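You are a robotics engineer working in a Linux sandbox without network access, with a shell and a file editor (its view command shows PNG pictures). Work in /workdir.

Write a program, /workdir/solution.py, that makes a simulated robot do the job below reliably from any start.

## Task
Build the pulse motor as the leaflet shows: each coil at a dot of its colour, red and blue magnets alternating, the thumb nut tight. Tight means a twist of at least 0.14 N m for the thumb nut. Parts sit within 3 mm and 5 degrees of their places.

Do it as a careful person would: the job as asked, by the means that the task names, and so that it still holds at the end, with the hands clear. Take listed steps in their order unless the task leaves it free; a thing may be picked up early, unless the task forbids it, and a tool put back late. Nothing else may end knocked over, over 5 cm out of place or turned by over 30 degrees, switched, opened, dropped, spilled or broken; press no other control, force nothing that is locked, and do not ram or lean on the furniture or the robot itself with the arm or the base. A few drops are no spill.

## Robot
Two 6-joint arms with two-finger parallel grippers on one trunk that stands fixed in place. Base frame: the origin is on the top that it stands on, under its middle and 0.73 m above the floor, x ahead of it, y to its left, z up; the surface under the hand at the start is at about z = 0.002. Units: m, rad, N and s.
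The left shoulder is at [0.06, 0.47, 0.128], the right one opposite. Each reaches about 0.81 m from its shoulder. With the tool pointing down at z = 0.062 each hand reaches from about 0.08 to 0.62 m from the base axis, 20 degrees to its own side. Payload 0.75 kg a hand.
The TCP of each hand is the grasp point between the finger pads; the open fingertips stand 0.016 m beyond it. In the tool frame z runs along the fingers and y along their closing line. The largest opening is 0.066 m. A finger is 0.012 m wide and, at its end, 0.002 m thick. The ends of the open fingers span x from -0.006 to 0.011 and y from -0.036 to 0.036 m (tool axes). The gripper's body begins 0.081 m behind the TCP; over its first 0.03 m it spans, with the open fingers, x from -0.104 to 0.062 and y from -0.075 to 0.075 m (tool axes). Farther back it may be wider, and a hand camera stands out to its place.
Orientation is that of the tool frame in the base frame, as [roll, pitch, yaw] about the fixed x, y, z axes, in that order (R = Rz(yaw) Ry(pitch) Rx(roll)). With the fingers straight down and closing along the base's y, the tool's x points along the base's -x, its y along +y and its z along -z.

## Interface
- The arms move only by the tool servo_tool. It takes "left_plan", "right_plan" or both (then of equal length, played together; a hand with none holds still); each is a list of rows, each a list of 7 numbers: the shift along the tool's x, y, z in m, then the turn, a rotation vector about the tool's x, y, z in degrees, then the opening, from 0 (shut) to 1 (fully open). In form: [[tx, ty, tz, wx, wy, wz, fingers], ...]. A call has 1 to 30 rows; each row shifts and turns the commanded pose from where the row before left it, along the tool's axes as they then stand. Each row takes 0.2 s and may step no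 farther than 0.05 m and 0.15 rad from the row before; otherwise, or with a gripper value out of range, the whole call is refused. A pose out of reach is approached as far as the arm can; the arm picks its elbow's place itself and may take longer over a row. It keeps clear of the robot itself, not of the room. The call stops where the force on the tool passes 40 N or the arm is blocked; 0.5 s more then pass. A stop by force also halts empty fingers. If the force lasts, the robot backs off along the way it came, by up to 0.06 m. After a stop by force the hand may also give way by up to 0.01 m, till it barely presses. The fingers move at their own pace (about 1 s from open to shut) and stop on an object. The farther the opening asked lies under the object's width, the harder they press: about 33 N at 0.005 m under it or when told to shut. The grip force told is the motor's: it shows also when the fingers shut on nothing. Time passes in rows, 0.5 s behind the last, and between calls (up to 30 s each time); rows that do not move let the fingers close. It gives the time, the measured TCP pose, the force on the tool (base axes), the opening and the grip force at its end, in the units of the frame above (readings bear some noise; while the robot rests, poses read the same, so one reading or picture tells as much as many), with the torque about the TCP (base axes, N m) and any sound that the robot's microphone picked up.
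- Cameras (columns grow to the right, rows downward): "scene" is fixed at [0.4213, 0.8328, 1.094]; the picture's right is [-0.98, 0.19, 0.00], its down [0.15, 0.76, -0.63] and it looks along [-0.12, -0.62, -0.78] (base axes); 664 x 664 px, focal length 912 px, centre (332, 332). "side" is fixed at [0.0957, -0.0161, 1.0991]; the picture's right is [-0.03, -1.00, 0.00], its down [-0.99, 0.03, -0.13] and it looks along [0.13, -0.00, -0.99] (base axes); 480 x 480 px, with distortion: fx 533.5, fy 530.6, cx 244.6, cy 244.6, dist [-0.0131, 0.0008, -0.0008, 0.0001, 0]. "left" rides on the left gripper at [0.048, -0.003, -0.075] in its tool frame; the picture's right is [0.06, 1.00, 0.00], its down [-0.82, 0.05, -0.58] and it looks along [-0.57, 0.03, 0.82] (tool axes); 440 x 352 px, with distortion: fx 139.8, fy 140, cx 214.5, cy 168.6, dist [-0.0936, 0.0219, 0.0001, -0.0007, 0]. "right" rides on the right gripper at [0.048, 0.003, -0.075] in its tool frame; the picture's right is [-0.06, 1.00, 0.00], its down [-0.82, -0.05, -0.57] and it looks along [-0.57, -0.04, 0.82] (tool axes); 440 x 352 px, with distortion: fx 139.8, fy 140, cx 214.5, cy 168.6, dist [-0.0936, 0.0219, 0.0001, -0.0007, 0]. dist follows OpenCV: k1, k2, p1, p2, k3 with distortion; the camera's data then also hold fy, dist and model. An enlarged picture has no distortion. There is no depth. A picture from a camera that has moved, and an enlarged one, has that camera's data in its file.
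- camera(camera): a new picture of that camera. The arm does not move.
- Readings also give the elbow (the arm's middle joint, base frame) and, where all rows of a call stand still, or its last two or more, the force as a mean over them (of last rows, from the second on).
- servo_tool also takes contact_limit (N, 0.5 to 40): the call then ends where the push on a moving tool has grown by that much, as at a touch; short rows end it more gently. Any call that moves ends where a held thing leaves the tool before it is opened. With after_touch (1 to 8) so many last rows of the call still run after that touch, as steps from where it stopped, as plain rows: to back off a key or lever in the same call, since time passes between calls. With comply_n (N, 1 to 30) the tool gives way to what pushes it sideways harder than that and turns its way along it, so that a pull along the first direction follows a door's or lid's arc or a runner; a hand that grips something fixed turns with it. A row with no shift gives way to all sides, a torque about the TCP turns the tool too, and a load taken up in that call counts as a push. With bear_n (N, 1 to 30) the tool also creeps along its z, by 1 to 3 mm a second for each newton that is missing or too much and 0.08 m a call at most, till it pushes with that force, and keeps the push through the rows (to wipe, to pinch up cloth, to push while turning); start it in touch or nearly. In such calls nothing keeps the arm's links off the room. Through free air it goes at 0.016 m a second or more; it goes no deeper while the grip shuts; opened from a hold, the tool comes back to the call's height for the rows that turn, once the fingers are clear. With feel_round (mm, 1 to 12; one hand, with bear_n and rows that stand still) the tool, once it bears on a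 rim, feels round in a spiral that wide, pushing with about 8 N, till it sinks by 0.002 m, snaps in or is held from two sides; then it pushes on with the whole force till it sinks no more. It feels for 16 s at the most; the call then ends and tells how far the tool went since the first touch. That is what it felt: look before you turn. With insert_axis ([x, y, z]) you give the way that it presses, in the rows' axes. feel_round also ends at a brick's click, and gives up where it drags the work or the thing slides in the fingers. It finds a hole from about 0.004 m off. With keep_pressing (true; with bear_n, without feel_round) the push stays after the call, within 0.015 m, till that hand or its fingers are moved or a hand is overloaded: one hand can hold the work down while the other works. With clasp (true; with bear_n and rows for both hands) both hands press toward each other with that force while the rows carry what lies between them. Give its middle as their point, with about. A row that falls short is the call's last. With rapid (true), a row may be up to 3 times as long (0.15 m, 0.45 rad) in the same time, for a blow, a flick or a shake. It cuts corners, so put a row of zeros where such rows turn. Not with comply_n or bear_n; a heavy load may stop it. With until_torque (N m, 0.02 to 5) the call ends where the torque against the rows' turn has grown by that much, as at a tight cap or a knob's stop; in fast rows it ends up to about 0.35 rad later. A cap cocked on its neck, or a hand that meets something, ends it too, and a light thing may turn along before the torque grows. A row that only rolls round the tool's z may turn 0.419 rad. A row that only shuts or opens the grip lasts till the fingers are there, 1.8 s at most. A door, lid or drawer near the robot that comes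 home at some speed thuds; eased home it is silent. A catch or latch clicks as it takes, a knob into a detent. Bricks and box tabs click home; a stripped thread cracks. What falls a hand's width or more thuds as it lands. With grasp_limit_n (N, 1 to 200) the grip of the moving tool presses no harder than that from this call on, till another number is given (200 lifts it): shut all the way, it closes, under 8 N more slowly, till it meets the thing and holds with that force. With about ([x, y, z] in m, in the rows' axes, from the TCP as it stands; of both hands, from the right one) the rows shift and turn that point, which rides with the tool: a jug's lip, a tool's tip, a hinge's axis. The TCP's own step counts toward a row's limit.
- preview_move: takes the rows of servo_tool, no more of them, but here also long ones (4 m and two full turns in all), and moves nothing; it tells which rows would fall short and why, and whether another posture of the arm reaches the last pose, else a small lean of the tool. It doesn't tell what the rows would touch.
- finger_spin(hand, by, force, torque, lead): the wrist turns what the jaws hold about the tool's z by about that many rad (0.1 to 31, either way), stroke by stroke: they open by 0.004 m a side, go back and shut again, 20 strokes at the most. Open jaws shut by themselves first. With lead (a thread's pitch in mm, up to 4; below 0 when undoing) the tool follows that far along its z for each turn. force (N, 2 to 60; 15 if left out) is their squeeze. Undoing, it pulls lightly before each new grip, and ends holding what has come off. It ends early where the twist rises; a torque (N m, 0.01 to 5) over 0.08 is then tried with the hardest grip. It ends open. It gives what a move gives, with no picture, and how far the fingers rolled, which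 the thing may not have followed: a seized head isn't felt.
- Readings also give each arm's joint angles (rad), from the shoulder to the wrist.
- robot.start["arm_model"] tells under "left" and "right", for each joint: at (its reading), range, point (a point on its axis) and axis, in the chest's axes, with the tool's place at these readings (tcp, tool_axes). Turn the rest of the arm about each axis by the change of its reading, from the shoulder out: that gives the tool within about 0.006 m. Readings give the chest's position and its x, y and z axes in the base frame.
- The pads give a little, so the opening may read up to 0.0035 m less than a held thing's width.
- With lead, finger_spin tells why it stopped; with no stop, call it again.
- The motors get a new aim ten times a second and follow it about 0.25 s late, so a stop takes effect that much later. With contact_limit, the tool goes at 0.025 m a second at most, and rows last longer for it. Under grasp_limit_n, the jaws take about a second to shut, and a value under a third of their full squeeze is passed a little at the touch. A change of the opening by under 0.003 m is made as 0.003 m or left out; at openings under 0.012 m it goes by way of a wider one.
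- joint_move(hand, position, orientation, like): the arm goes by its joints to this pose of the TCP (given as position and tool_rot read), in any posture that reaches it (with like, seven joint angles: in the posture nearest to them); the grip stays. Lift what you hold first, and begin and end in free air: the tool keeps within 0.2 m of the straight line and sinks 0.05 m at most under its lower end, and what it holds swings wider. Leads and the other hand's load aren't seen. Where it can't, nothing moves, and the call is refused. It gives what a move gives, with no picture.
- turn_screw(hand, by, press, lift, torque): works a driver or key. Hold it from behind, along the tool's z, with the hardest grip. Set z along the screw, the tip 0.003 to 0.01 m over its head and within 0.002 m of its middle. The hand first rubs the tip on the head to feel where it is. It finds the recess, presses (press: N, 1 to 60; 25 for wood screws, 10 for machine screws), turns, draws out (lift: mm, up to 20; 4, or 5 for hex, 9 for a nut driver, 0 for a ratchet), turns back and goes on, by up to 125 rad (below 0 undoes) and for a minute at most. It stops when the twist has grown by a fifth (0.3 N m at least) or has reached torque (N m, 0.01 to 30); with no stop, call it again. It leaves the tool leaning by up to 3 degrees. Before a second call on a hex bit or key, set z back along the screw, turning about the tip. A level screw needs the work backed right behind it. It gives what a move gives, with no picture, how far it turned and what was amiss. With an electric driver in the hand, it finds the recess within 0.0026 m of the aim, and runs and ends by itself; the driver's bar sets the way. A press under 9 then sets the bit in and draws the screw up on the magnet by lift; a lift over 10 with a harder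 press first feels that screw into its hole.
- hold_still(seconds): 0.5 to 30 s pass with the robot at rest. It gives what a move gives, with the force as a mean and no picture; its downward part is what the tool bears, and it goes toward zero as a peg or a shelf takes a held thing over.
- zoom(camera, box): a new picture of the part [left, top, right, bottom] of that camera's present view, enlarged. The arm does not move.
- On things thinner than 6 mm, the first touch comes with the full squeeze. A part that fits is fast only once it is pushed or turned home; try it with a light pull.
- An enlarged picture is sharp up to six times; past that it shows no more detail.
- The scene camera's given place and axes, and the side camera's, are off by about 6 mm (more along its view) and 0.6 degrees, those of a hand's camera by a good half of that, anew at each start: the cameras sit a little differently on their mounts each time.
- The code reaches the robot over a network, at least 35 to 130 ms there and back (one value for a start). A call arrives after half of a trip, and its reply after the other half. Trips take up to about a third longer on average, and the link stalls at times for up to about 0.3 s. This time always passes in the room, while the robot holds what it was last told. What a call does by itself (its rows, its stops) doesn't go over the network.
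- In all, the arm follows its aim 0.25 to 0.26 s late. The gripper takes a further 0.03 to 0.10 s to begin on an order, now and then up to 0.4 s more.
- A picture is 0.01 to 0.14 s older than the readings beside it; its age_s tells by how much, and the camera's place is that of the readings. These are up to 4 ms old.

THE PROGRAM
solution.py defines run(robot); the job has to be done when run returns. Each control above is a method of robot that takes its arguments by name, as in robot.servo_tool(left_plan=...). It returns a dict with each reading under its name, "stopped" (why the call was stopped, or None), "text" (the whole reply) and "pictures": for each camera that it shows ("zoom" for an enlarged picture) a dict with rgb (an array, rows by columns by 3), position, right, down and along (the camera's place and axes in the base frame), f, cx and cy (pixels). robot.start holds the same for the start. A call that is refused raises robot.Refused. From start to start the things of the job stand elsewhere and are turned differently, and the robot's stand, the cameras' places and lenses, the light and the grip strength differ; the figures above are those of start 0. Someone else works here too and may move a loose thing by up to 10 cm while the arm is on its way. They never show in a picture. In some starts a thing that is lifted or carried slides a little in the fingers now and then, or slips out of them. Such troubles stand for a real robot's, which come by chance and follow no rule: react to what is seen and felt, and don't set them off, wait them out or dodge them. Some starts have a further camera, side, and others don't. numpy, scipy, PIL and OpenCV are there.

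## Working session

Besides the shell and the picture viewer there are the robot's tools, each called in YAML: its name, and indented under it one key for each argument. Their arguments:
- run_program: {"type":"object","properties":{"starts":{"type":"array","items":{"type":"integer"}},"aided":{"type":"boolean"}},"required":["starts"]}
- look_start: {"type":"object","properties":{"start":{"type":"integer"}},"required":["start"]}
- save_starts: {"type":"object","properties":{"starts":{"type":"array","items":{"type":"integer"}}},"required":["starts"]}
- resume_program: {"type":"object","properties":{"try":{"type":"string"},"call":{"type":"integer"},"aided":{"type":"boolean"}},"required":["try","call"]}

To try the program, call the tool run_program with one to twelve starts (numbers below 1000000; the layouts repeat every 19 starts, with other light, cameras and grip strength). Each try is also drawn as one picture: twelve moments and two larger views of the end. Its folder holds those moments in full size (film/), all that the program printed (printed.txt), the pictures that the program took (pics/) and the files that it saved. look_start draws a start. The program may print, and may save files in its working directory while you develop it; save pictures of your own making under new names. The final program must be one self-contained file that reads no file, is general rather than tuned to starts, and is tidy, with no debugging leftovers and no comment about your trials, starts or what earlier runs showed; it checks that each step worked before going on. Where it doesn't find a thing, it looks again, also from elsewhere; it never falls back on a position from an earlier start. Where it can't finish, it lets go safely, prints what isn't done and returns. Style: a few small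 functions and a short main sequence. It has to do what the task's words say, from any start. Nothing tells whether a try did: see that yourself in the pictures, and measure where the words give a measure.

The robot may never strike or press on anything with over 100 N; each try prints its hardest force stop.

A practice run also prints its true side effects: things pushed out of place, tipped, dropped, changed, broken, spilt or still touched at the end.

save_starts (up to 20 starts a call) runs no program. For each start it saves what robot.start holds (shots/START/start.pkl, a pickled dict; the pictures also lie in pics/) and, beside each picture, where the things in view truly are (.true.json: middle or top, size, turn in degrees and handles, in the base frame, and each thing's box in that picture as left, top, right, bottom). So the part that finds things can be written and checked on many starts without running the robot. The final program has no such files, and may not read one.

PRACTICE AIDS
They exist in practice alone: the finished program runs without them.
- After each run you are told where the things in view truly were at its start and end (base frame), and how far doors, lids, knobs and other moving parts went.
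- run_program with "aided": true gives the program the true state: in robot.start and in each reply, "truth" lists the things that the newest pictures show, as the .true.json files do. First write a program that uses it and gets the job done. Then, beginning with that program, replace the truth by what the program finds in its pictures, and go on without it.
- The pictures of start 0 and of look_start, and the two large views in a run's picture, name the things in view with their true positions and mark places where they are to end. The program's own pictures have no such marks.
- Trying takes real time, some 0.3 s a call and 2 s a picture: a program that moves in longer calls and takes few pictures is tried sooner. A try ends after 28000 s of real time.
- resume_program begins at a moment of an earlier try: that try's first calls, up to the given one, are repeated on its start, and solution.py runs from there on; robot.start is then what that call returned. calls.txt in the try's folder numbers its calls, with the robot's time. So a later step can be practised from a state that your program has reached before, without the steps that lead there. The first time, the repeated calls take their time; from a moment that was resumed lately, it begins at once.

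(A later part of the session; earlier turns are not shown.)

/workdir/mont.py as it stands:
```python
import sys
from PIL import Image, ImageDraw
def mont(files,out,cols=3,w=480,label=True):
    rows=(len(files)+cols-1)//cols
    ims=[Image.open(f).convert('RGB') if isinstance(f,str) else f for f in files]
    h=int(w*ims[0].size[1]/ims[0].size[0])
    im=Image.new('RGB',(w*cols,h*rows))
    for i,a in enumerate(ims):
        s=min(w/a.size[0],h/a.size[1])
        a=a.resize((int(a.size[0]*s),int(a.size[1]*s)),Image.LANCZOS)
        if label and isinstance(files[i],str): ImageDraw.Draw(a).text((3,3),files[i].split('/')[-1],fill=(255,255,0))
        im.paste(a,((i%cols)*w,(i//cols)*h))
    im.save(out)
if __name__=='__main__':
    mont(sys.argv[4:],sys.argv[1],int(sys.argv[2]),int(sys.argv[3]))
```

run_program:
  starts: [1,2,3,4,5,6]
  aided: true

```text
start 1: the program ran to its end; ended at 1129 s after 765 calls; force stops 0; side effects: none; picture: runs/015_start1/film.png
truly, at the start (base frame, m): stator base middle [0.372, -0.061, 0.047], turned 178.0 degrees; yellow stator coil middle [0.214, 0.046, 0.013], turned 81.0 degrees; green stator coil middle [0.309, 0.25, 0.013], turned -124.0 degrees; white stator coil middle [0.411, 0.099, 0.013], turned -142.0 degrees; yellow stator coil middle [0.386, 0.224, 0.013], turned 117.0 degrees; green stator coil middle [0.245, 0.206, 0.013], turned 95.0 degrees; white stator coil middle [0.293, 0.114, 0.013], turned -103.0 degrees; brass spacer middle [0.132, 0.222, 0.013], turned -69.0 degrees; magnet rotor middle [0.251, -0.296, 0.016], turned 22.0 degrees; red magnet plug middle [0.116, -0.007, 0.012], turned 79.0 degrees; blue magnet plug middle [0.029, -0.141, 0.012], turned -56.0 degrees;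 red magnet plug middle [0.242, -0.126, 0.014], turned -134.0 degrees; blue magnet plug middle [0.152, -0.088, 0.013], turned 26.0 degrees; thrust collar middle [0.17, 0.292, 0.007], turned 74.0 degrees; thumb nut middle [0.408, 0.316, 0.011], turned 148.0 degrees; leaflet middle [0.569, 0.01, 0.133], turned -90.0 degrees
truly, at the end (base frame, m): stator base middle [0.372, -0.061, 0.047], turned 178.0 degrees; yellow stator coil middle [0.324, -0.066, 0.029], turned 48.0 degrees; green stator coil middle [0.397, -0.029, 0.029], turned -137.0 degrees; white stator coil middle [0.395, -0.111, 0.029], turned -63.0 degrees; yellow stator coil middle [0.42, -0.071, 0.029], turned -85.0 degrees; green stator coil middle [0.346, -0.109, 0.029], turned 114.0 degrees; white stator coil middle [0.35, -0.026, 0.029], turned -30.0 degrees; brass spacer middle [0.372, -0.069, 0.031], turned -11.0 degrees; magnet rotor middle [0.372, -0.069, 0.058], turned 26.0 degrees; red magnet plug middle [0.415, -0.047, 0.057], turned 49.0 degrees; blue magnet plug middle [0.029, -0.141, 0.012], turned -56.0 degrees; red magnet plug middle [0.139, 0.007, 0.01], turned -169.0 degrees; blue magnet plug middle [0.152, -0.088, 0.013], turned 26.0 degrees; thrust collar middle [0.17, 0.292, 0.007], turned 74.0 degrees; thumb nut middle [0.408, 0.316, 0.011], turned 148.0 degrees; fuse cartridge middle [0.37, 0.448, 0.018], turned -90.0 degrees
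Mishap: injected drop of the white coil.
Mishap: injected drop of the red magnet.
Mishap: no red magnet is to be seen where a hand can get at it.
Mishap: no red magnet is to be seen where a hand can get at it.
Mishap: no red magnet is to be seen where a hand can get at it.
Mishap: no red magnet is to be seen where a hand can get at it.
Mishap: the left arm stopped: out of reach.
Mishap: the red magnet is not where it was.
Mishap: no red magnet is to be seen where a hand can get at it.
Mishap: no red magnet is to be seen where a hand can get at it.
Not done: red magnet, blue magnet, blue magnet, collar, thumb nut.
calls 765 pics 335 sim t 1129.2 real 1616 in calls 1381

start 2: the program ran to its end; ended at 865 s after 539 calls; force stops 4, the hardest at 45 N; side effects: none; picture: runs/015_start2/film.png
truly, at the start (base frame, m): stator base middle [0.336, -0.076, 0.047], turned -84.0 degrees; yellow stator coil middle [0.137, -0.038, 0.011], turned -48.0 degrees; green stator coil middle [0.35, 0.162, 0.013], turned -172.0 degrees; white stator coil middle [0.476, 0.093, 0.013], turned -53.0 degrees; yellow stator coil middle [0.489, 0.173, 0.013], turned -180.0 degrees; green stator coil middle [0.205, 0.127, 0.013], turned -24.0 degrees; white stator coil middle [0.361, 0.082, 0.013], turned -50.0 degrees; brass spacer middle [0.27, 0.07, 0.015], turned 75.0 degrees; magnet rotor middle [0.342, -0.287, 0.016], turned -79.0 degrees; red magnet plug middle [0.465, -0.048, 0.014], turned -165.0 degrees; blue magnet plug middle [0.15, -0.282, 0.012], turned 170.0 degrees; red magnet plug middle [0.187, 0.025, 0.012], turned -135.0 degrees; blue magnet plug middle [0.157, -0.106, 0.012], turned 90.0 degrees; thrust collar middle [0.226, 0.195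, 0.007], turned -61.0 degrees; thumb nut middle [0.383, 0.221, 0.011], turned 33.0 degrees; terminal nut middle [0.335, 0.33, 0.011], turned -90.0 degrees
truly, at the end (base frame, m): stator base middle [0.336, -0.076, 0.047], turned -84.0 degrees; yellow stator coil middle [0.349, -0.122, 0.029], turned -71.0 degrees; green stator coil middle [0.299, -0.056, 0.029], turned -135.0 degrees; white stator coil middle [0.305, -0.104, 0.029], turned -108.0 degrees; yellow stator coil middle [0.338, -0.027, 0.029], turned 50.0 degrees; green stator coil middle [0.388, -0.095, 0.029], turned -60.0 degrees; white stator coil middle [0.382, -0.046, 0.029], turned 78.0 degrees; brass spacer middle [0.343, -0.075, 0.031], turned 73.0 degrees; magnet rotor middle [0.344, -0.075, 0.058], turned -63.0 degrees; red magnet plug middle [0.446, -0.021, 0.012], turned -61.0 degrees; blue magnet plug middle [0.15, -0.282, 0.012], turned 170.0 degrees; red magnet plug middle [0.387, -0.054, 0.058], turned -158.0 degrees; blue magnet plug middle [0.157, -0.106, 0.012], turned 90.0 degrees; thrust collar middle [0.226, 0.195, 0.007], turned -61.0 degrees; thumb nut middle [0.383, 0.221, 0.011], turned 33.0 degrees; bleed resistor middle [0.363, 0.398, 0.013], turned -95.0 degrees
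Mishap: the right arm stopped: stopped in row 5 (right hand): the held thing left the tool; the commanded pose is now the measured one.
Mishap: injected drop of the green coil.
Mishap: injected drop of the yellow coil.
Mishap: injected drop of the red magnet.
Mishap: no red magnet is to be seen where a hand can get at it.
Mishap: the red magnet is not where it was.
Mishap: the left arm stopped: stopped in row 13 (left hand): the force on the tool passed its limit at 40 N (the readings are from after the stop); the commanded pose is now the measured one.
Mishap: the red magnet is not where it was.
Mishap: the left arm stopped: stopped in row 10 (left hand): the force on the tool passed its limit at 40 N (the readings are from after the stop); the commanded pose is now the measured one.
Mishap: the left arm stopped: stopped in row 3 (left hand): the force on the tool passed its limit at 45 N (the readings are from after the stop); the commanded pose is now the measured one.
Mishap: the left arm stopped: stopped in row 3 (left hand): the force on the tool passed its limit at 44 N (the readings are from after the stop); the commanded pose is now the measured one.
Not done: red magnet, blue magnet, blue magnet, collar, thumb nut.
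calls 539 pics 205 sim t 864.8 real 1246 in calls 1031

start 3: the program ran to its end; ended at 1207 s after 786 calls; force stops 0; side effects: none; picture: runs/015_start3/film.png
truly, at the start (base frame, m): stator base middle [0.326, 0.006, 0.047], turned -90.0 degrees; yellow stator coil middle [0.116, 0.044, 0.011], turned 58.0 degrees; green stator coil middle [0.255, 0.217, 0.013], turned -24.0 degrees; white stator coil middle [0.438, 0.154, 0.013], turned -6.0 degrees; yellow stator coil middle [0.387, 0.235, 0.013], turned -11.0 degrees; green stator coil middle [0.083, 0.234, 0.011], turned 102.0 degrees; white stator coil middle [0.195, 0.11, 0.012], turned 125.0 degrees; brass spacer middle [0.53, 0.275, 0.013], turned 167.0 degrees; magnet rotor middle [0.415, -0.234, 0.016], turned 24.0 degrees; red magnet plug middle [0.186, -0.256, 0.012], turned 20.0 degrees; blue magnet plug middle [0.29, -0.232, 0.014], turned 34.0 degrees; red magnet plug middle [0.473, -0.056, 0.014], turned 3.0 degrees; blue magnet plug middle [0.285, -0.102, 0.014], turned 25.0 degrees; thrust collar middle [0.349, 0.15, 0.007], turned -135.0 degrees; thumb nut middle [0.432, 0.308, 0.011], turned 172.0 degrees; terminal nut middle [0.335, 0.38, 0.011], turned -90.0 degrees
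truly, at the end (base frame, m): stator base middle [0.326, 0.006, 0.047], turned -90.0 degrees; yellow stator coil middle [0.333, -0.042, 0.029], turned -68.0 degrees; green stator coil middle [0.375, -0.018, 0.029], turned 15.0 degrees; white stator coil middle [0.375, 0.029, 0.029], turned 34.0 degrees; yellow stator coil middle [0.333, 0.054, 0.029], turned -140.0 degrees; green stator coil middle [0.292, 0.03, 0.029], turned 107.0 degrees; white stator coil middle [0.291, -0.018, 0.029], turned 175.0 degrees; brass spacer middle [0.334, 0.006, 0.031], turned 141.0 degrees; magnet rotor middle [0.333, 0.006, 0.058], turned -91.0 degrees; red magnet plug middle [0.197, -0.165, 0.01], turned -7.0 degrees; blue magnet plug middle [0.29, -0.232, 0.014], turned 34.0 degrees; red magnet plug middle [0.332, -0.042, 0.057], turned 13.0 degrees; blue magnet plug middle [0.285, -0.102, 0.014], turned 25.0 degrees; thrust collar middle [0.349, 0.15, 0.007], turned -135.0 degrees; thumb nut middle [0.432, 0.308, 0.011], turned 172.0 degrees; bleed resistor middle [0.363, 0.448, 0.013], turned -95.0 degrees
Mishap: injected drop of the spacer.
Mishap: injected drop of the yellow coil.
Mishap: injected drop of the green coil.
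Mishap: the right arm stopped: stopped in row 7 (right hand): the held thing left the tool; the commanded pose is now the measured one.
Mishap: no red magnet is to be seen where a hand can get at it.
Mishap: no red magnet is to be seen where a hand can get at it.
Mishap: no red magnet is to be seen where a hand can get at it.
Mishap: no red magnet is to be seen where a hand can get at it.
Mishap: no red magnet is to be seen where a hand can get at it.
Mishap: the red magnet is not where it was.
Mishap: the red magnet is not where it was.
Mishap: no red magnet is to be seen where a hand can get at it.
Not done: red magnet, blue magnet, blue magnet, collar, thumb nut.
calls 786 pics 339 sim t 1207.1 real 1711 in calls 1443

start 4: the program ran to its end; ended at 997 s after 651 calls; force stops 0; side effects: none; picture: runs/015_start4/film.png
truly, at the start (base frame, m): stator base middle [0.341, -0.055, 0.047], turned -99.0 degrees; yellow stator coil middle [0.148, 0.088, 0.012], turned -73.0 degrees; green stator coil middle [0.275, 0.212, 0.013], turned -48.0 degrees; white stator coil middle [0.43, 0.095, 0.013], turned 1.0 degrees; yellow stator coil middle [0.417, 0.18, 0.013], turned 33.0 degrees; green stator coil middle [0.137, 0.163, 0.011], turned -90.0 degrees; white stator coil middle [0.374, 0.108, 0.013], turned 159.0 degrees; brass spacer middle [0.252, 0.282, 0.014], turned 70.0 degrees; magnet rotor middle [0.307, -0.279, 0.016], turned -111.0 degrees; red magnet plug middle [0.063, -0.139, 0.012], turned -11.0 degrees; blue magnet plug middle [0.423, -0.247, 0.014], turned -160.0 degrees; red magnet plug middle [0.163, 0.017, 0.014], turned -110.0 degrees; blue magnet plug middle [0.175, -0.153, 0.014], turned 161.0 degrees; thrust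 collar middle [0.085, 0.265, 0.005], turned -154.0 degrees; thumb nut middle [0.419, 0.264, 0.011], turned 91.0 degrees; terminal nut middle [0.35, 0.33, 0.011], turned -90.0 degrees
truly, at the end (base frame, m): stator base middle [0.339, -0.059, 0.047], turned -105.0 degrees; yellow stator coil middle [0.333, -0.108, 0.029], turned 130.0 degrees; green stator coil middle [0.312, -0.028, 0.029], turned 3.0 degrees; white stator coil middle [0.393, -0.049, 0.029], turned -64.0 degrees; yellow stator coil middle [0.358, -0.015, 0.029], turned 47.0 degrees; green stator coil middle [0.379, -0.095, 0.029], turned -39.0 degrees; white stator coil middle [0.299, -0.073, 0.029], turned 103.0 degrees; brass spacer middle [0.346, -0.061, 0.031], turned 115.0 degrees; magnet rotor middle [0.346, -0.062, 0.058], turned -107.0 degrees; red magnet plug middle [0.36, -0.015, 0.059], turned -58.0 degrees; blue magnet plug middle [0.392, -0.076, 0.059], turned -159.0 degrees; red magnet plug middle [0.332, -0.107, 0.059], turned 128.0 degrees; blue magnet plug middle [0.3, -0.047, 0.059], turned 145.0 degrees; thrust collar middle [0.346, -0.062, 0.077], turned 58.0 degrees; thumb nut middle [0.346, -0.061, 0.091], turned -152.0 degrees; fuse cartridge middle [0.37, 0.398, 0.018], turned -90.0 degrees
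Mishap: injected drop of the yellow coil.
Mishap: injected drop of the green coil.
Mishap: injected drop of the white coil.
Mishap: injected drop of the green coil.
Mishap: injected drop of the white coil.
Mishap: the red magnet is not where it was.
Mishap: injected drop of the blue magnet.
The motor is built.
calls 651 pics 205 sim t 997.3 real 1484 in calls 1298

start 5: the program ran to its end; ended at 1001 s after 640 calls; force stops 0; side effects: none; picture: runs/015_start5/film.png
truly, at the start (base frame, m): stator base middle [0.347, 0.01, 0.047], turned -90.0 degrees; yellow stator coil middle [0.201, 0.196, 0.013], turned 76.0 degrees; green stator coil middle [0.339, 0.198, 0.013], turned -44.0 degrees; white stator coil middle [0.415, 0.148, 0.013], turned 8.0 degrees; yellow stator coil middle [0.401, 0.26, 0.013], turned 84.0 degrees; green stator coil middle [0.189, 0.122, 0.011], turned -98.0 degrees; white stator coil middle [0.276, 0.141, 0.013], turned -123.0 degrees; brass spacer middle [0.12, 0.264, 0.013], turned 154.0 degrees; magnet rotor middle [0.365, -0.237, 0.016], turned -78.0 degrees; red magnet plug middle [0.217, 0.027, 0.014], turned -101.0 degrees; blue magnet plug middle [0.223, -0.069, 0.014], turned 18.0 degrees; red magnet plug middle [0.253, -0.248, 0.014], turned -159.0 degrees; blue magnet plug middle [0.328, -0.371, 0.014], turned 133.0 degrees; thrust collar middle [0.359, 0.138, 0.007], turned -120.0 degrees; thumb nut middle [0.465, 0.259, 0.011], turned 61.0 degrees; terminal nut middle [0.335, 0.38, 0.011], turned -90.0 degrees
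truly, at the end (base frame, m): stator base middle [0.347, 0.01, 0.047], turned -90.0 degrees; yellow stator coil middle [0.354, 0.058, 0.029], turned -34.0 degrees; green stator coil middle [0.396, -0.014, 0.029], turned -135.0 degrees; white stator coil middle [0.313, -0.013, 0.029], turned 29.0 degrees; yellow stator coil middle [0.354, -0.038, 0.029], turned 43.0 degrees; green stator coil middle [0.314, 0.035, 0.029], turned 162.0 degrees; white stator coil middle [0.397, 0.034, 0.029], turned -64.0 degrees; brass spacer middle [0.355, 0.01, 0.031], turned -176.0 degrees; magnet rotor middle [0.355, 0.01, 0.058], turned -116.0 degrees; red magnet plug middle [0.373, -0.025, 0.05], turned 103.0 degrees; blue magnet plug middle [0.223, -0.069, 0.014], turned 18.0 degrees; red magnet plug middle [0.398, -0.011, 0.057], turned 64.0 degrees; blue magnet plug middle [0.328, -0.371, 0.014], turned 133.0 degrees; thrust collar middle [0.359, 0.138, 0.007], turned -120.0 degrees; thumb nut middle [0.465, 0.259, 0.011], turned 61.0 degrees; bleed resistor middle [0.363, 0.448, 0.013], turned -95.0 degrees
Mishap: injected drop of the yellow coil.
Mishap: injected drop of the red magnet.
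Mishap: no red magnet is to be seen where a hand can get at it.
Mishap: no red magnet is to be seen where a hand can get at it.
Mishap: no red magnet is to be seen where a hand can get at it.
Mishap: no red magnet is to be seen where a hand can get at it.
Mishap: no red magnet is to be seen where a hand can get at it.
Mishap: no red magnet is to be seen where a hand can get at it.
Mishap: no red magnet is to be seen where a hand can get at it.
Mishap: no red magnet is to be seen where a hand can get at it.
Not done: red magnet, blue magnet, blue magnet, collar, thumb nut.
calls 640 pics 273 sim t 1001.0 real 1473 in calls 1201

start 6: the program ran to its end; ended at 605 s after 419 calls; force stops 0; side effects: none; picture: runs/015_start6/film.png
truly, at the start (base frame, m): stator base middle [0.281, -0.053, 0.047], turned -92.0 degrees; yellow stator coil middle [0.11, -0.032, 0.011], turned 53.0 degrees; green stator coil middle [0.223, 0.097, 0.013], turned -5.0 degrees; white stator coil middle [0.41, 0.073, 0.013], turned -10.0 degrees; yellow stator coil middle [0.435, 0.157, 0.013], turned -85.0 degrees; green stator coil middle [0.299, 0.192, 0.013], turned -117.0 degrees; white stator coil middle [0.296, 0.102, 0.013], turned -146.0 degrees; brass spacer middle [0.503, 0.296, 0.013], turned -130.0 degrees; magnet rotor middle [0.094, -0.167, 0.015], turned -92.0 degrees; red magnet plug middle [0.436, 0.005, 0.014], turned 67.0 degrees; blue magnet plug middle [0.252, -0.298, 0.014], turned 132.0 degrees; red magnet plug middle [0.142, 0.088, 0.012], turned 126.0 degrees; blue magnet plug middle [0.429, -0.1, 0.014], turned -96.0 degrees; thrust collar middle [0.4, 0.219, 0.007], turned -150.0 degrees; thumb nut middle [0.453, 0.283, 0.011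], turned -10.0 degrees; terminal nut middle [0.285, 0.33, 0.011], turned -90.0 degrees
truly, at the end (base frame, m): stator base middle [0.281, -0.053, 0.047], turned -91.0 degrees; yellow stator coil middle [0.287, -0.101, 0.029], turned 22.0 degrees; green stator coil middle [0.305, -0.064, 0.035], turned 62.0 degrees; white stator coil middle [0.388, 0.056, 0.019], turned -54.0 degrees; yellow stator coil middle [0.29, -0.004, 0.029], turned -141.0 degrees; green stator coil middle [0.33, -0.078, 0.029], turned 100.0 degrees; white stator coil middle [0.331, -0.029, 0.029], turned -158.0 degrees; brass spacer middle [0.288, -0.053, 0.031], turned -151.0 degrees; magnet rotor middle [0.094, -0.167, 0.015], turned -92.0 degrees; red magnet plug middle [0.436, 0.005, 0.014], turned 67.0 degrees; blue magnet plug middle [0.252, -0.298, 0.014], turned 132.0 degrees; red magnet plug middle [0.142, 0.088, 0.012], turned 126.0 degrees; blue magnet plug middle [0.429, -0.1, 0.014], turned -96.0 degrees; thrust collar middle [0.4, 0.219, 0.007], turned -150.0 degrees; thumb nut middle [0.453, 0.283, 0.011], turned -10.0 degrees; fuse cartridge middle [0.37, 0.398, 0.018], turned -90.0 degrees
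Mishap: injected drop of the green coil.
Mishap: the green coil does not go home.
Mishap: the green coil does not go home.
Mishap: injected drop of the white coil.
Mishap: injected drop of the yellow coil.
Mishap: no green coil is to be seen where a hand can get at it.
Mishap: no green coil is to be seen where a hand can get at it.
Mishap: no green coil is to be seen where a hand can get at it.
Mishap: no green coil is to be seen where a hand can get at it.
Mishap: no green coil is to be seen where a hand can get at it.
Mishap: no green coil is to be seen where a hand can get at it.
Mishap: no green coil is to be seen where a hand can get at it.
Mishap: no green coil is to be seen where a hand can get at it.
Not done: green coil, white coil, rotor, red magnet, red magnet, blue magnet, blue magnet, collar, thumb nut.
calls 419 pics 154 sim t 604.6 real 869 in calls 669
```

```bash
cd /workdir; grep -h INJECT runs/015*/log.txt | sed 's/ stator coil//g; s/ magnet plug//g' | cut -c1-150; grep -A42 "INJECT red" runs/015_start2/log.txt | grep -vE "STATE|at call|sink|  at " | cut -c1-130
```

```text
INJECT white coil at [319.84  48.73 140.58] [('white', [0.411, 0.099, 0.013], 0), ('white', [0.292, 0.056, 0.019], 90)]
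INJECT red magnet at [ 260.12 -114.9   145.05] [('red', [0.119, -0.008, 0.012], 0), ('red', [0.139, 0.007, 0.01], 90)]
INJECT green coil at [257.48  -3.97 145.58] [('green', [0.35, 0.162, 0.013], 0), ('green', [0.218, 0.045, 0.013], 0)]
INJECT yellow coil at [484.72 173.46 144.  ] [('yellow', [0.349, -0.122, 0.029], 0), ('yellow', [0.488, 0.174, 0.013], 0)]
INJECT red magnet at [396.4  -49.83 158.  ] [('red', [0.446, -0.021, 0.012], 90), ('red', [0.387, -0.054, 0.058], 2)]
INJECT spacer at [423.78 142.94 152.35] [('brass spacer', [0.465, 0.193, 0.015], 0)]
INJECT yellow coil at [196.88  24.25 147.26] [('yellow', [0.128, 0.041, 0.011], 0), ('yellow', [0.387, 0.235, 0.013], 0)]
INJECT green coil at [278.34  25.14 155.3 ] [('green', [0.375, -0.018, 0.029], 0), ('green', [0.249, 0.07, 0.013], 0)]
INJECT yellow coil at [205.11  39.25 142.75] [('yellow', [0.171, -0.013, 0.013], 180), ('yellow', [0.417, 0.18, 0.013], 0)]
INJECT green coil at [262.89  52.41 155.77] [('green', [0.275, 0.212, 0.013], 0), ('green', [0.208, 0.09, 0.013], 0)]
INJECT white coil at [364.42  91.2  143.29] [('white', [0.43, 0.095, 0.013], 0), ('white', [0.387, 0.137, 0.013], 0)]
INJECT green coil at [317.04  55.6  153.08] [('green', [0.315, 0.058, 0.013], 0), ('green', [0.385, -0.087, 0.029], 0)]
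INJECT white coil at [347.25   3.99 152.36] [('white', [0.393, -0.04, 0.029], 0), ('white', [0.364, 0.056, 0.013], 0)]
INJECT blue magnet at [ 416.7  -217.06  151.32] [('blue', [0.422, -0.248, 0.014], 0), ('blue', [0.301, -0.045, 0.059], 0)]
INJECT yellow coil at [247.5  152.1  147.91] [('yellow', [0.179, 0.253, 0.011], 0), ('yellow', [0.354, -0.038, 0.029], 0)]
INJECT red magnet at [382.6  -25.61 137.52] [('red', [0.375, -0.027, 0.05], 90), ('red', [0.253, -0.248, 0.014], 0)]
INJECT green coil at [334.15 -80.79 141.34] [('green', [0.319, -0.051, 0.035], 90), ('green', [0.299, 0.192, 0.013], 0)]
INJECT white coil at [417.5   69.45 139.31] [('white', [0.388, 0.056, 0.019], 90), ('white', [0.296, 0.102, 0.013], 0)]
INJECT yellow coil at [287.4  -21.13 157.11] [('yellow', [0.287, -0.101, 0.029], 0), ('yellow', [0.337, 0.054, 0.013], 0)]
INJECT red magnet at [396.4  -49.83 158.  ] [('red magnet plug', [0.446, -0.021, 0.012], 90), ('red magnet plug', [0.387, -0.054, 
Mishap: injected drop of the red magnet.
   [pic 132 rotor q 0.91 c 1.00]
  host [0.36 0.21 0.56 0.19 1.98 0.49] [341.17 -75.43  44.8 ]
   [pic 134 red magnet q 0.34 c 0.07]
   [pic 136 red magnet q 0.30 c 0.29]
   [pic 141 red magnet q 0.50 c 0.67]
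   [pic 142 red magnet q 0.48 c 0.44]
   [pic 143 red magnet q 0.52 c 0.57]
   [pic 144 red magnet q 0.59 c 0.11]
   [pic 148 red magnet q 0.44 c 0.33]
   [pic 151 red magnet q 0.59 c 0.17]
   [pic 152 red magnet q 0.49 c 0.29]
   [pic 164 red magnet q 0.49 c 1.00]
   [pic 167 red magnet q 0.52 c 1.00]
   [pic 169 red magnet q 0.35 c 0.57]
   [pic 170 red magnet q 0.38 c 0.36]
Mishap: no red magnet is to be seen where a hand can get at it.
   [pic 172 rotor q 0.89 c 1.00]
  host [-0.75 -0.98 -0.58 -0.05 -0.19  0.13] [340.92 -76.65  44.25]
   [pic 174 red magnet q 0.42 c 0.87]
   [pic 175 red magnet q 0.35 c 1.00]
   [pic 176 red magnet q 0.41 c 1.00]
   [pic 177 red magnet q 0.45 c 0.53]
   [pic 183 red magnet q 0.51 c 1.00]
   [pic 189 red magnet q 0.71 c 0.22]
   [pic 190 red magnet q 0.69 c 0.37]
  found red magnet [559.97 484.99   5.6 ] tilt 86 low -5.1
  found red magnet [559.76 452.45   8.35] tilt 86 low -2.4
   [pic 191 red magnet q 0.27 c 0.00]
   [pic 191 red magnet q 0.16 c 0.00]
  magnet end plain 0.0
  ends [-0.96  0.06  0.28]
   [pic 192 red magnet q 0.53 c 0.00]
   [pic 192 red magnet q 0.68 c 0.00]
  magnet end plain 0.0
  ends [-0.93 -0.   -0.36]
red magnet cost 4.7 left lean 43 None call 485
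   [pic 193 red magnet q 0.27 c 0.00]
```

```bash
cd /workdir && ls && wc -l src/*.py && cat build.sh && cat hooks.py && cat x_drop.py && cat dev.py
```

```text
ana1.py
ana10.py
ana11.py
ana12.py
ana13.py
ana14.py
ana2.py
ana3.py
ana4.py
ana5.py
ana6.py
ana7.py
ana8.py
ana9.py
bench_fit.py
build.sh
cal5.pkl
dev.py
ds.pkl
ds.py
explib.py
hooks.py
ins.py
keep
kin.py
kin5.pkl
lay.py
mkres.py
mont.py
pics
runs
rz.py
shots
solution.py
src
start0
t_fit.py
t_geo.py
v
vis0.py
x.py
x_drop.py
x_nut.py
x_res.py
   66 src/a_geom.py
  130 src/b_parts.py
  169 src/c_vision.py
  194 src/d_arm.py
   81 src/e_bench.py
  194 src/f_find.py
  278 src/g_hands.py
   92 src/h_main.py
 1204 total
#!/bin/bash
# build.sh dev [extra.py] | final
cd /workdir
if [ "$1" = final ]; then cat src/*.py | grep -v '#D$' > solution.py; else cat src/*.py hooks.py $2 > solution.py; fi
python3 -c "import solution"

# ======== development hooks
import pickle, time, traceback, io, builtins
from PIL import Image
np.set_printoptions(precision=2, suppress=True, linewidth=200)
LOG = []
TEXT = io.StringIO()
def print(*a, **k):
    builtins.print(*a, file=TEXT)
    if str(a[0]).startswith(('Mishap', 'Not done', 'The motor', 'Traceback', 'calls')): builtins.print(*[str(x)[-400:] for x in a])
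_View = View.__init__
def _vinit(self, picture, camera, screens=()):
    _View(self, picture, camera, screens)
    b = io.BytesIO(); Image.fromarray(picture['rgb']).save(b, 'PNG', compress_level=3)
    self.entry = dict(png=b.getvalue(), f=picture['f'], cx=picture['cx'], cy=picture['cy'], camera=camera, screens=screens, fits=[])
    self.number = len(LOG); LOG.append(self.entry)
View.__init__ = _vinit
def _note(view, shape, guess, T, q):
    view.entry['fits'].append((dict(vars(shape)), guess, T, q))
    print('   [pic %d %s q %.2f c %.2f]' % (view.number, shape.name, q, colour_share(view, shape, T, np.zeros((1, 3)))[0]))
View.note = _note
class Spy:
    def __init__(s, robot): s._r = robot; s.n = 0; s.last = robot.start; s.real = 0
    def __getattr__(s, name):
        f = getattr(s._r, name)
        if name in ('start', 'Refused'): return f
        def g(**k):
            t = time.time(); r = f(**k); s.n += 1; s.real += time.time() - t
            if 't' in r: s.last = r
            if r.get('truth'): s.truth = r['truth']
            text = [l for l in r['text'].split('\n') if l and not l.startswith(('left', 'right', 'chest', 't:'))]
            if name not in ('zoom', 'camera') and text: print('   <%d %s %s>' % (s.n, name, ' | '.join(text)[:600]))
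            F = max([norm(r.get(side + '_wrist_force', [0])) for side in ('left', 'right')])
            if F > 25: print('   FORCE', s.n, r['left_wrist_force'], r['right_wrist_force'])
            return r
        return g
def dev_run(robot, main):
    spy = Spy(robot); t = time.time()
    try: main(spy)
    except Exception: print(traceback.format_exc())
    finally:
        print('calls', spy.n, 'pics', len(LOG), 'sim t', spy.last.get('t'), 'real', round(time.time() - t), 'in calls', round(spy.real))
        pickle.dump(LOG, open('log.pkl', 'wb')); open('log.txt', 'w').write(TEXT.getvalue())

def save_state(bench, robot, name):
    print('STATE', name, robot.n, robot.last.get('t'))
    A = [{k: (v if k != 'load' or v is None else (v.shape.name, v.pose)) for k, v in vars(a).items() if k not in ('robot', 'reply')} for a in bench.arms]
    for a, x in zip(bench.arms, A): x['reply'] = {k: v for k, v in a.reply.items() if k != 'pictures'}; x['lens'] = dict(a.lens, rgb=np.zeros(a.lens['rgb'].shape[:2] + (0,)))
    f = lambda L: [(dict(vars(t.shape)), t.pose) for t in L]
    pickle.dump((A, f(bench.fixed), f(bench.loose), f(bench.motor), [a.side for a in bench.out], len(bench.done)), open(name + '.pkl', 'wb'))
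def load_state(robot, data, done=None):
    A, fixed, loose, motor, out, *n = pickle.loads(data); done = n[0] if n else done
    N = {s.name: s for s in [seat.shape for seat in SEATS] + [LEAFLET, STANDS]}
    bench = Bench.__new__(Bench); bench.arms = []
    for x in A:
        a = Arm.__new__(Arm); vars(a).update(x); a.robot = robot
        if a.load: a.load = Thing(N[a.load[0]], a.load[1])
        bench.arms.append(a)
    bench.fixed, bench.loose = [[Thing(N[d['name']], T) for d, T in L] for L in (fixed, loose)]
    bench.motor = [Thing(Shape(**d), T) for d, T in motor]; bench.out = [a for a in bench.arms if a.side in out]
    if done is None: done = 14 - len(bench.loose)
    bench.to_do = SEATS[done:]; bench.done = [(bench.motor[i > 7], SEATS[i]) for i in range(done)]
    return bench
_run = run
def run(robot): dev_run(robot, _run)

# ---- drop injection (practice only)
_play = Arm.play; DROPPED = set(); RNG = [None]; BENCH = [None]; CHANCE = 0.3
_binit = Bench.__init__
def _b(self, robot):
    _binit(self, robot); BENCH[0] = self
    RNG[0] = np.random.default_rng(int(abs(robot.start['left_position'][0]) * 1e4) + int(time.time()))
Bench.__init__ = _b
def play(self, path):
    n = len(BENCH[0].done)
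    if self.load and len(path) > 6 and n not in DROPPED and self.tool(path[len(path) // 2])[2, 3] > 125 and RNG[0].random() < CHANCE:
        DROPPED.add(n); k = RNG[0].integers(1, len(path) - 2)
        if self.aim is None: self.reset_aim()
        rows = []
        for i, (before, joints) in enumerate(zip([self.joints] + path, path[:k + 2])):
            self.way = np.where(abs(joints - before) > 0.001, np.sign(joints - before), self.way)
            self.opening = self.gap + 6 if i >= k else 0
            rows += self.rows(self.forward(joints - self.lag(joints)))
        self.send(rows); self.opening = 0
        self.robot.hold_still(seconds=2); r = self.robot.camera(camera='scene')
        print('INJECT', self.load.shape.name, 'at', self.tool()[:3, 3], [(t['name'], t['centre'], t['tilt']) for t in r.get('truth', []) if all(w in t['name'] for w in self.load.shape.name.split())])
        raise Trouble('injected drop of the ' + self.load.shape.name)
    _play(self, path)
Arm.play = play
import pickle,sys,glob,io,itertools,time
for _f in sorted(glob.glob('/workdir/src/*.py')): exec(compile(open(_f).read(),_f,'exec'))
from PIL import Image,ImageDraw
from mont import mont
View.note=lambda v,s,g,T,q:setattr(v,'q',q)
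np.set_printoptions(precision=2,suppress=True,linewidth=200)
def V(e):
    rgb=np.array(Image.open(io.BytesIO(e['png'])));v=View(dict(e,rgb=rgb),e['camera'],e['screens']);v.rgb=rgb;return v
def log(run): return pickle.load(open(glob.glob(f'/workdir/runs/{run}*/log.pkl')[0],'rb'))
def draw(v,items,k=2,text=''):
    rgb=v.rgb.copy();rgb[cv2.morphologyEx(v.open,cv2.MORPH_GRADIENT,np.ones((2,2)))>0]=(0,255,0)
    im=Image.fromarray(rgb).resize((v.rgb.shape[1]*k,v.rgb.shape[0]*k),Image.BICUBIC);d=ImageDraw.Draw(im)
    for (sh,T),col in zip(items,itertools.cycle([(255,0,255),(0,255,255),(255,255,0),(0,255,0)])):
        for u in (outline(v,sh,T)[1]+.5)*k-.5: d.ellipse([u[0]-1,u[1]-1,u[0]+1,u[1]+1],fill=col)
    d.text((8,8),text,fill=(255,0,0),font_size=14*k);return im
def show(L,ids,out='v/a.png',cols=4,w=440,n=1):
    ims=[]
    for i in ids:
        e=L[i];f=sorted(e['fits'],key=lambda f:-f[3])[:n]
        ims.append(draw(V(e),[(Shape(**x[0]),x[2]) for x in f],2,f'{i} '+' '.join('%s %.2f'%(x[0]['name'],x[3]) for x in f)))
    mont(ims,out,min(cols,len(ims)),w)
if __name__=='__main__': show(log(sys.argv[1]),[int(x) for x in sys.argv[2:]])
```

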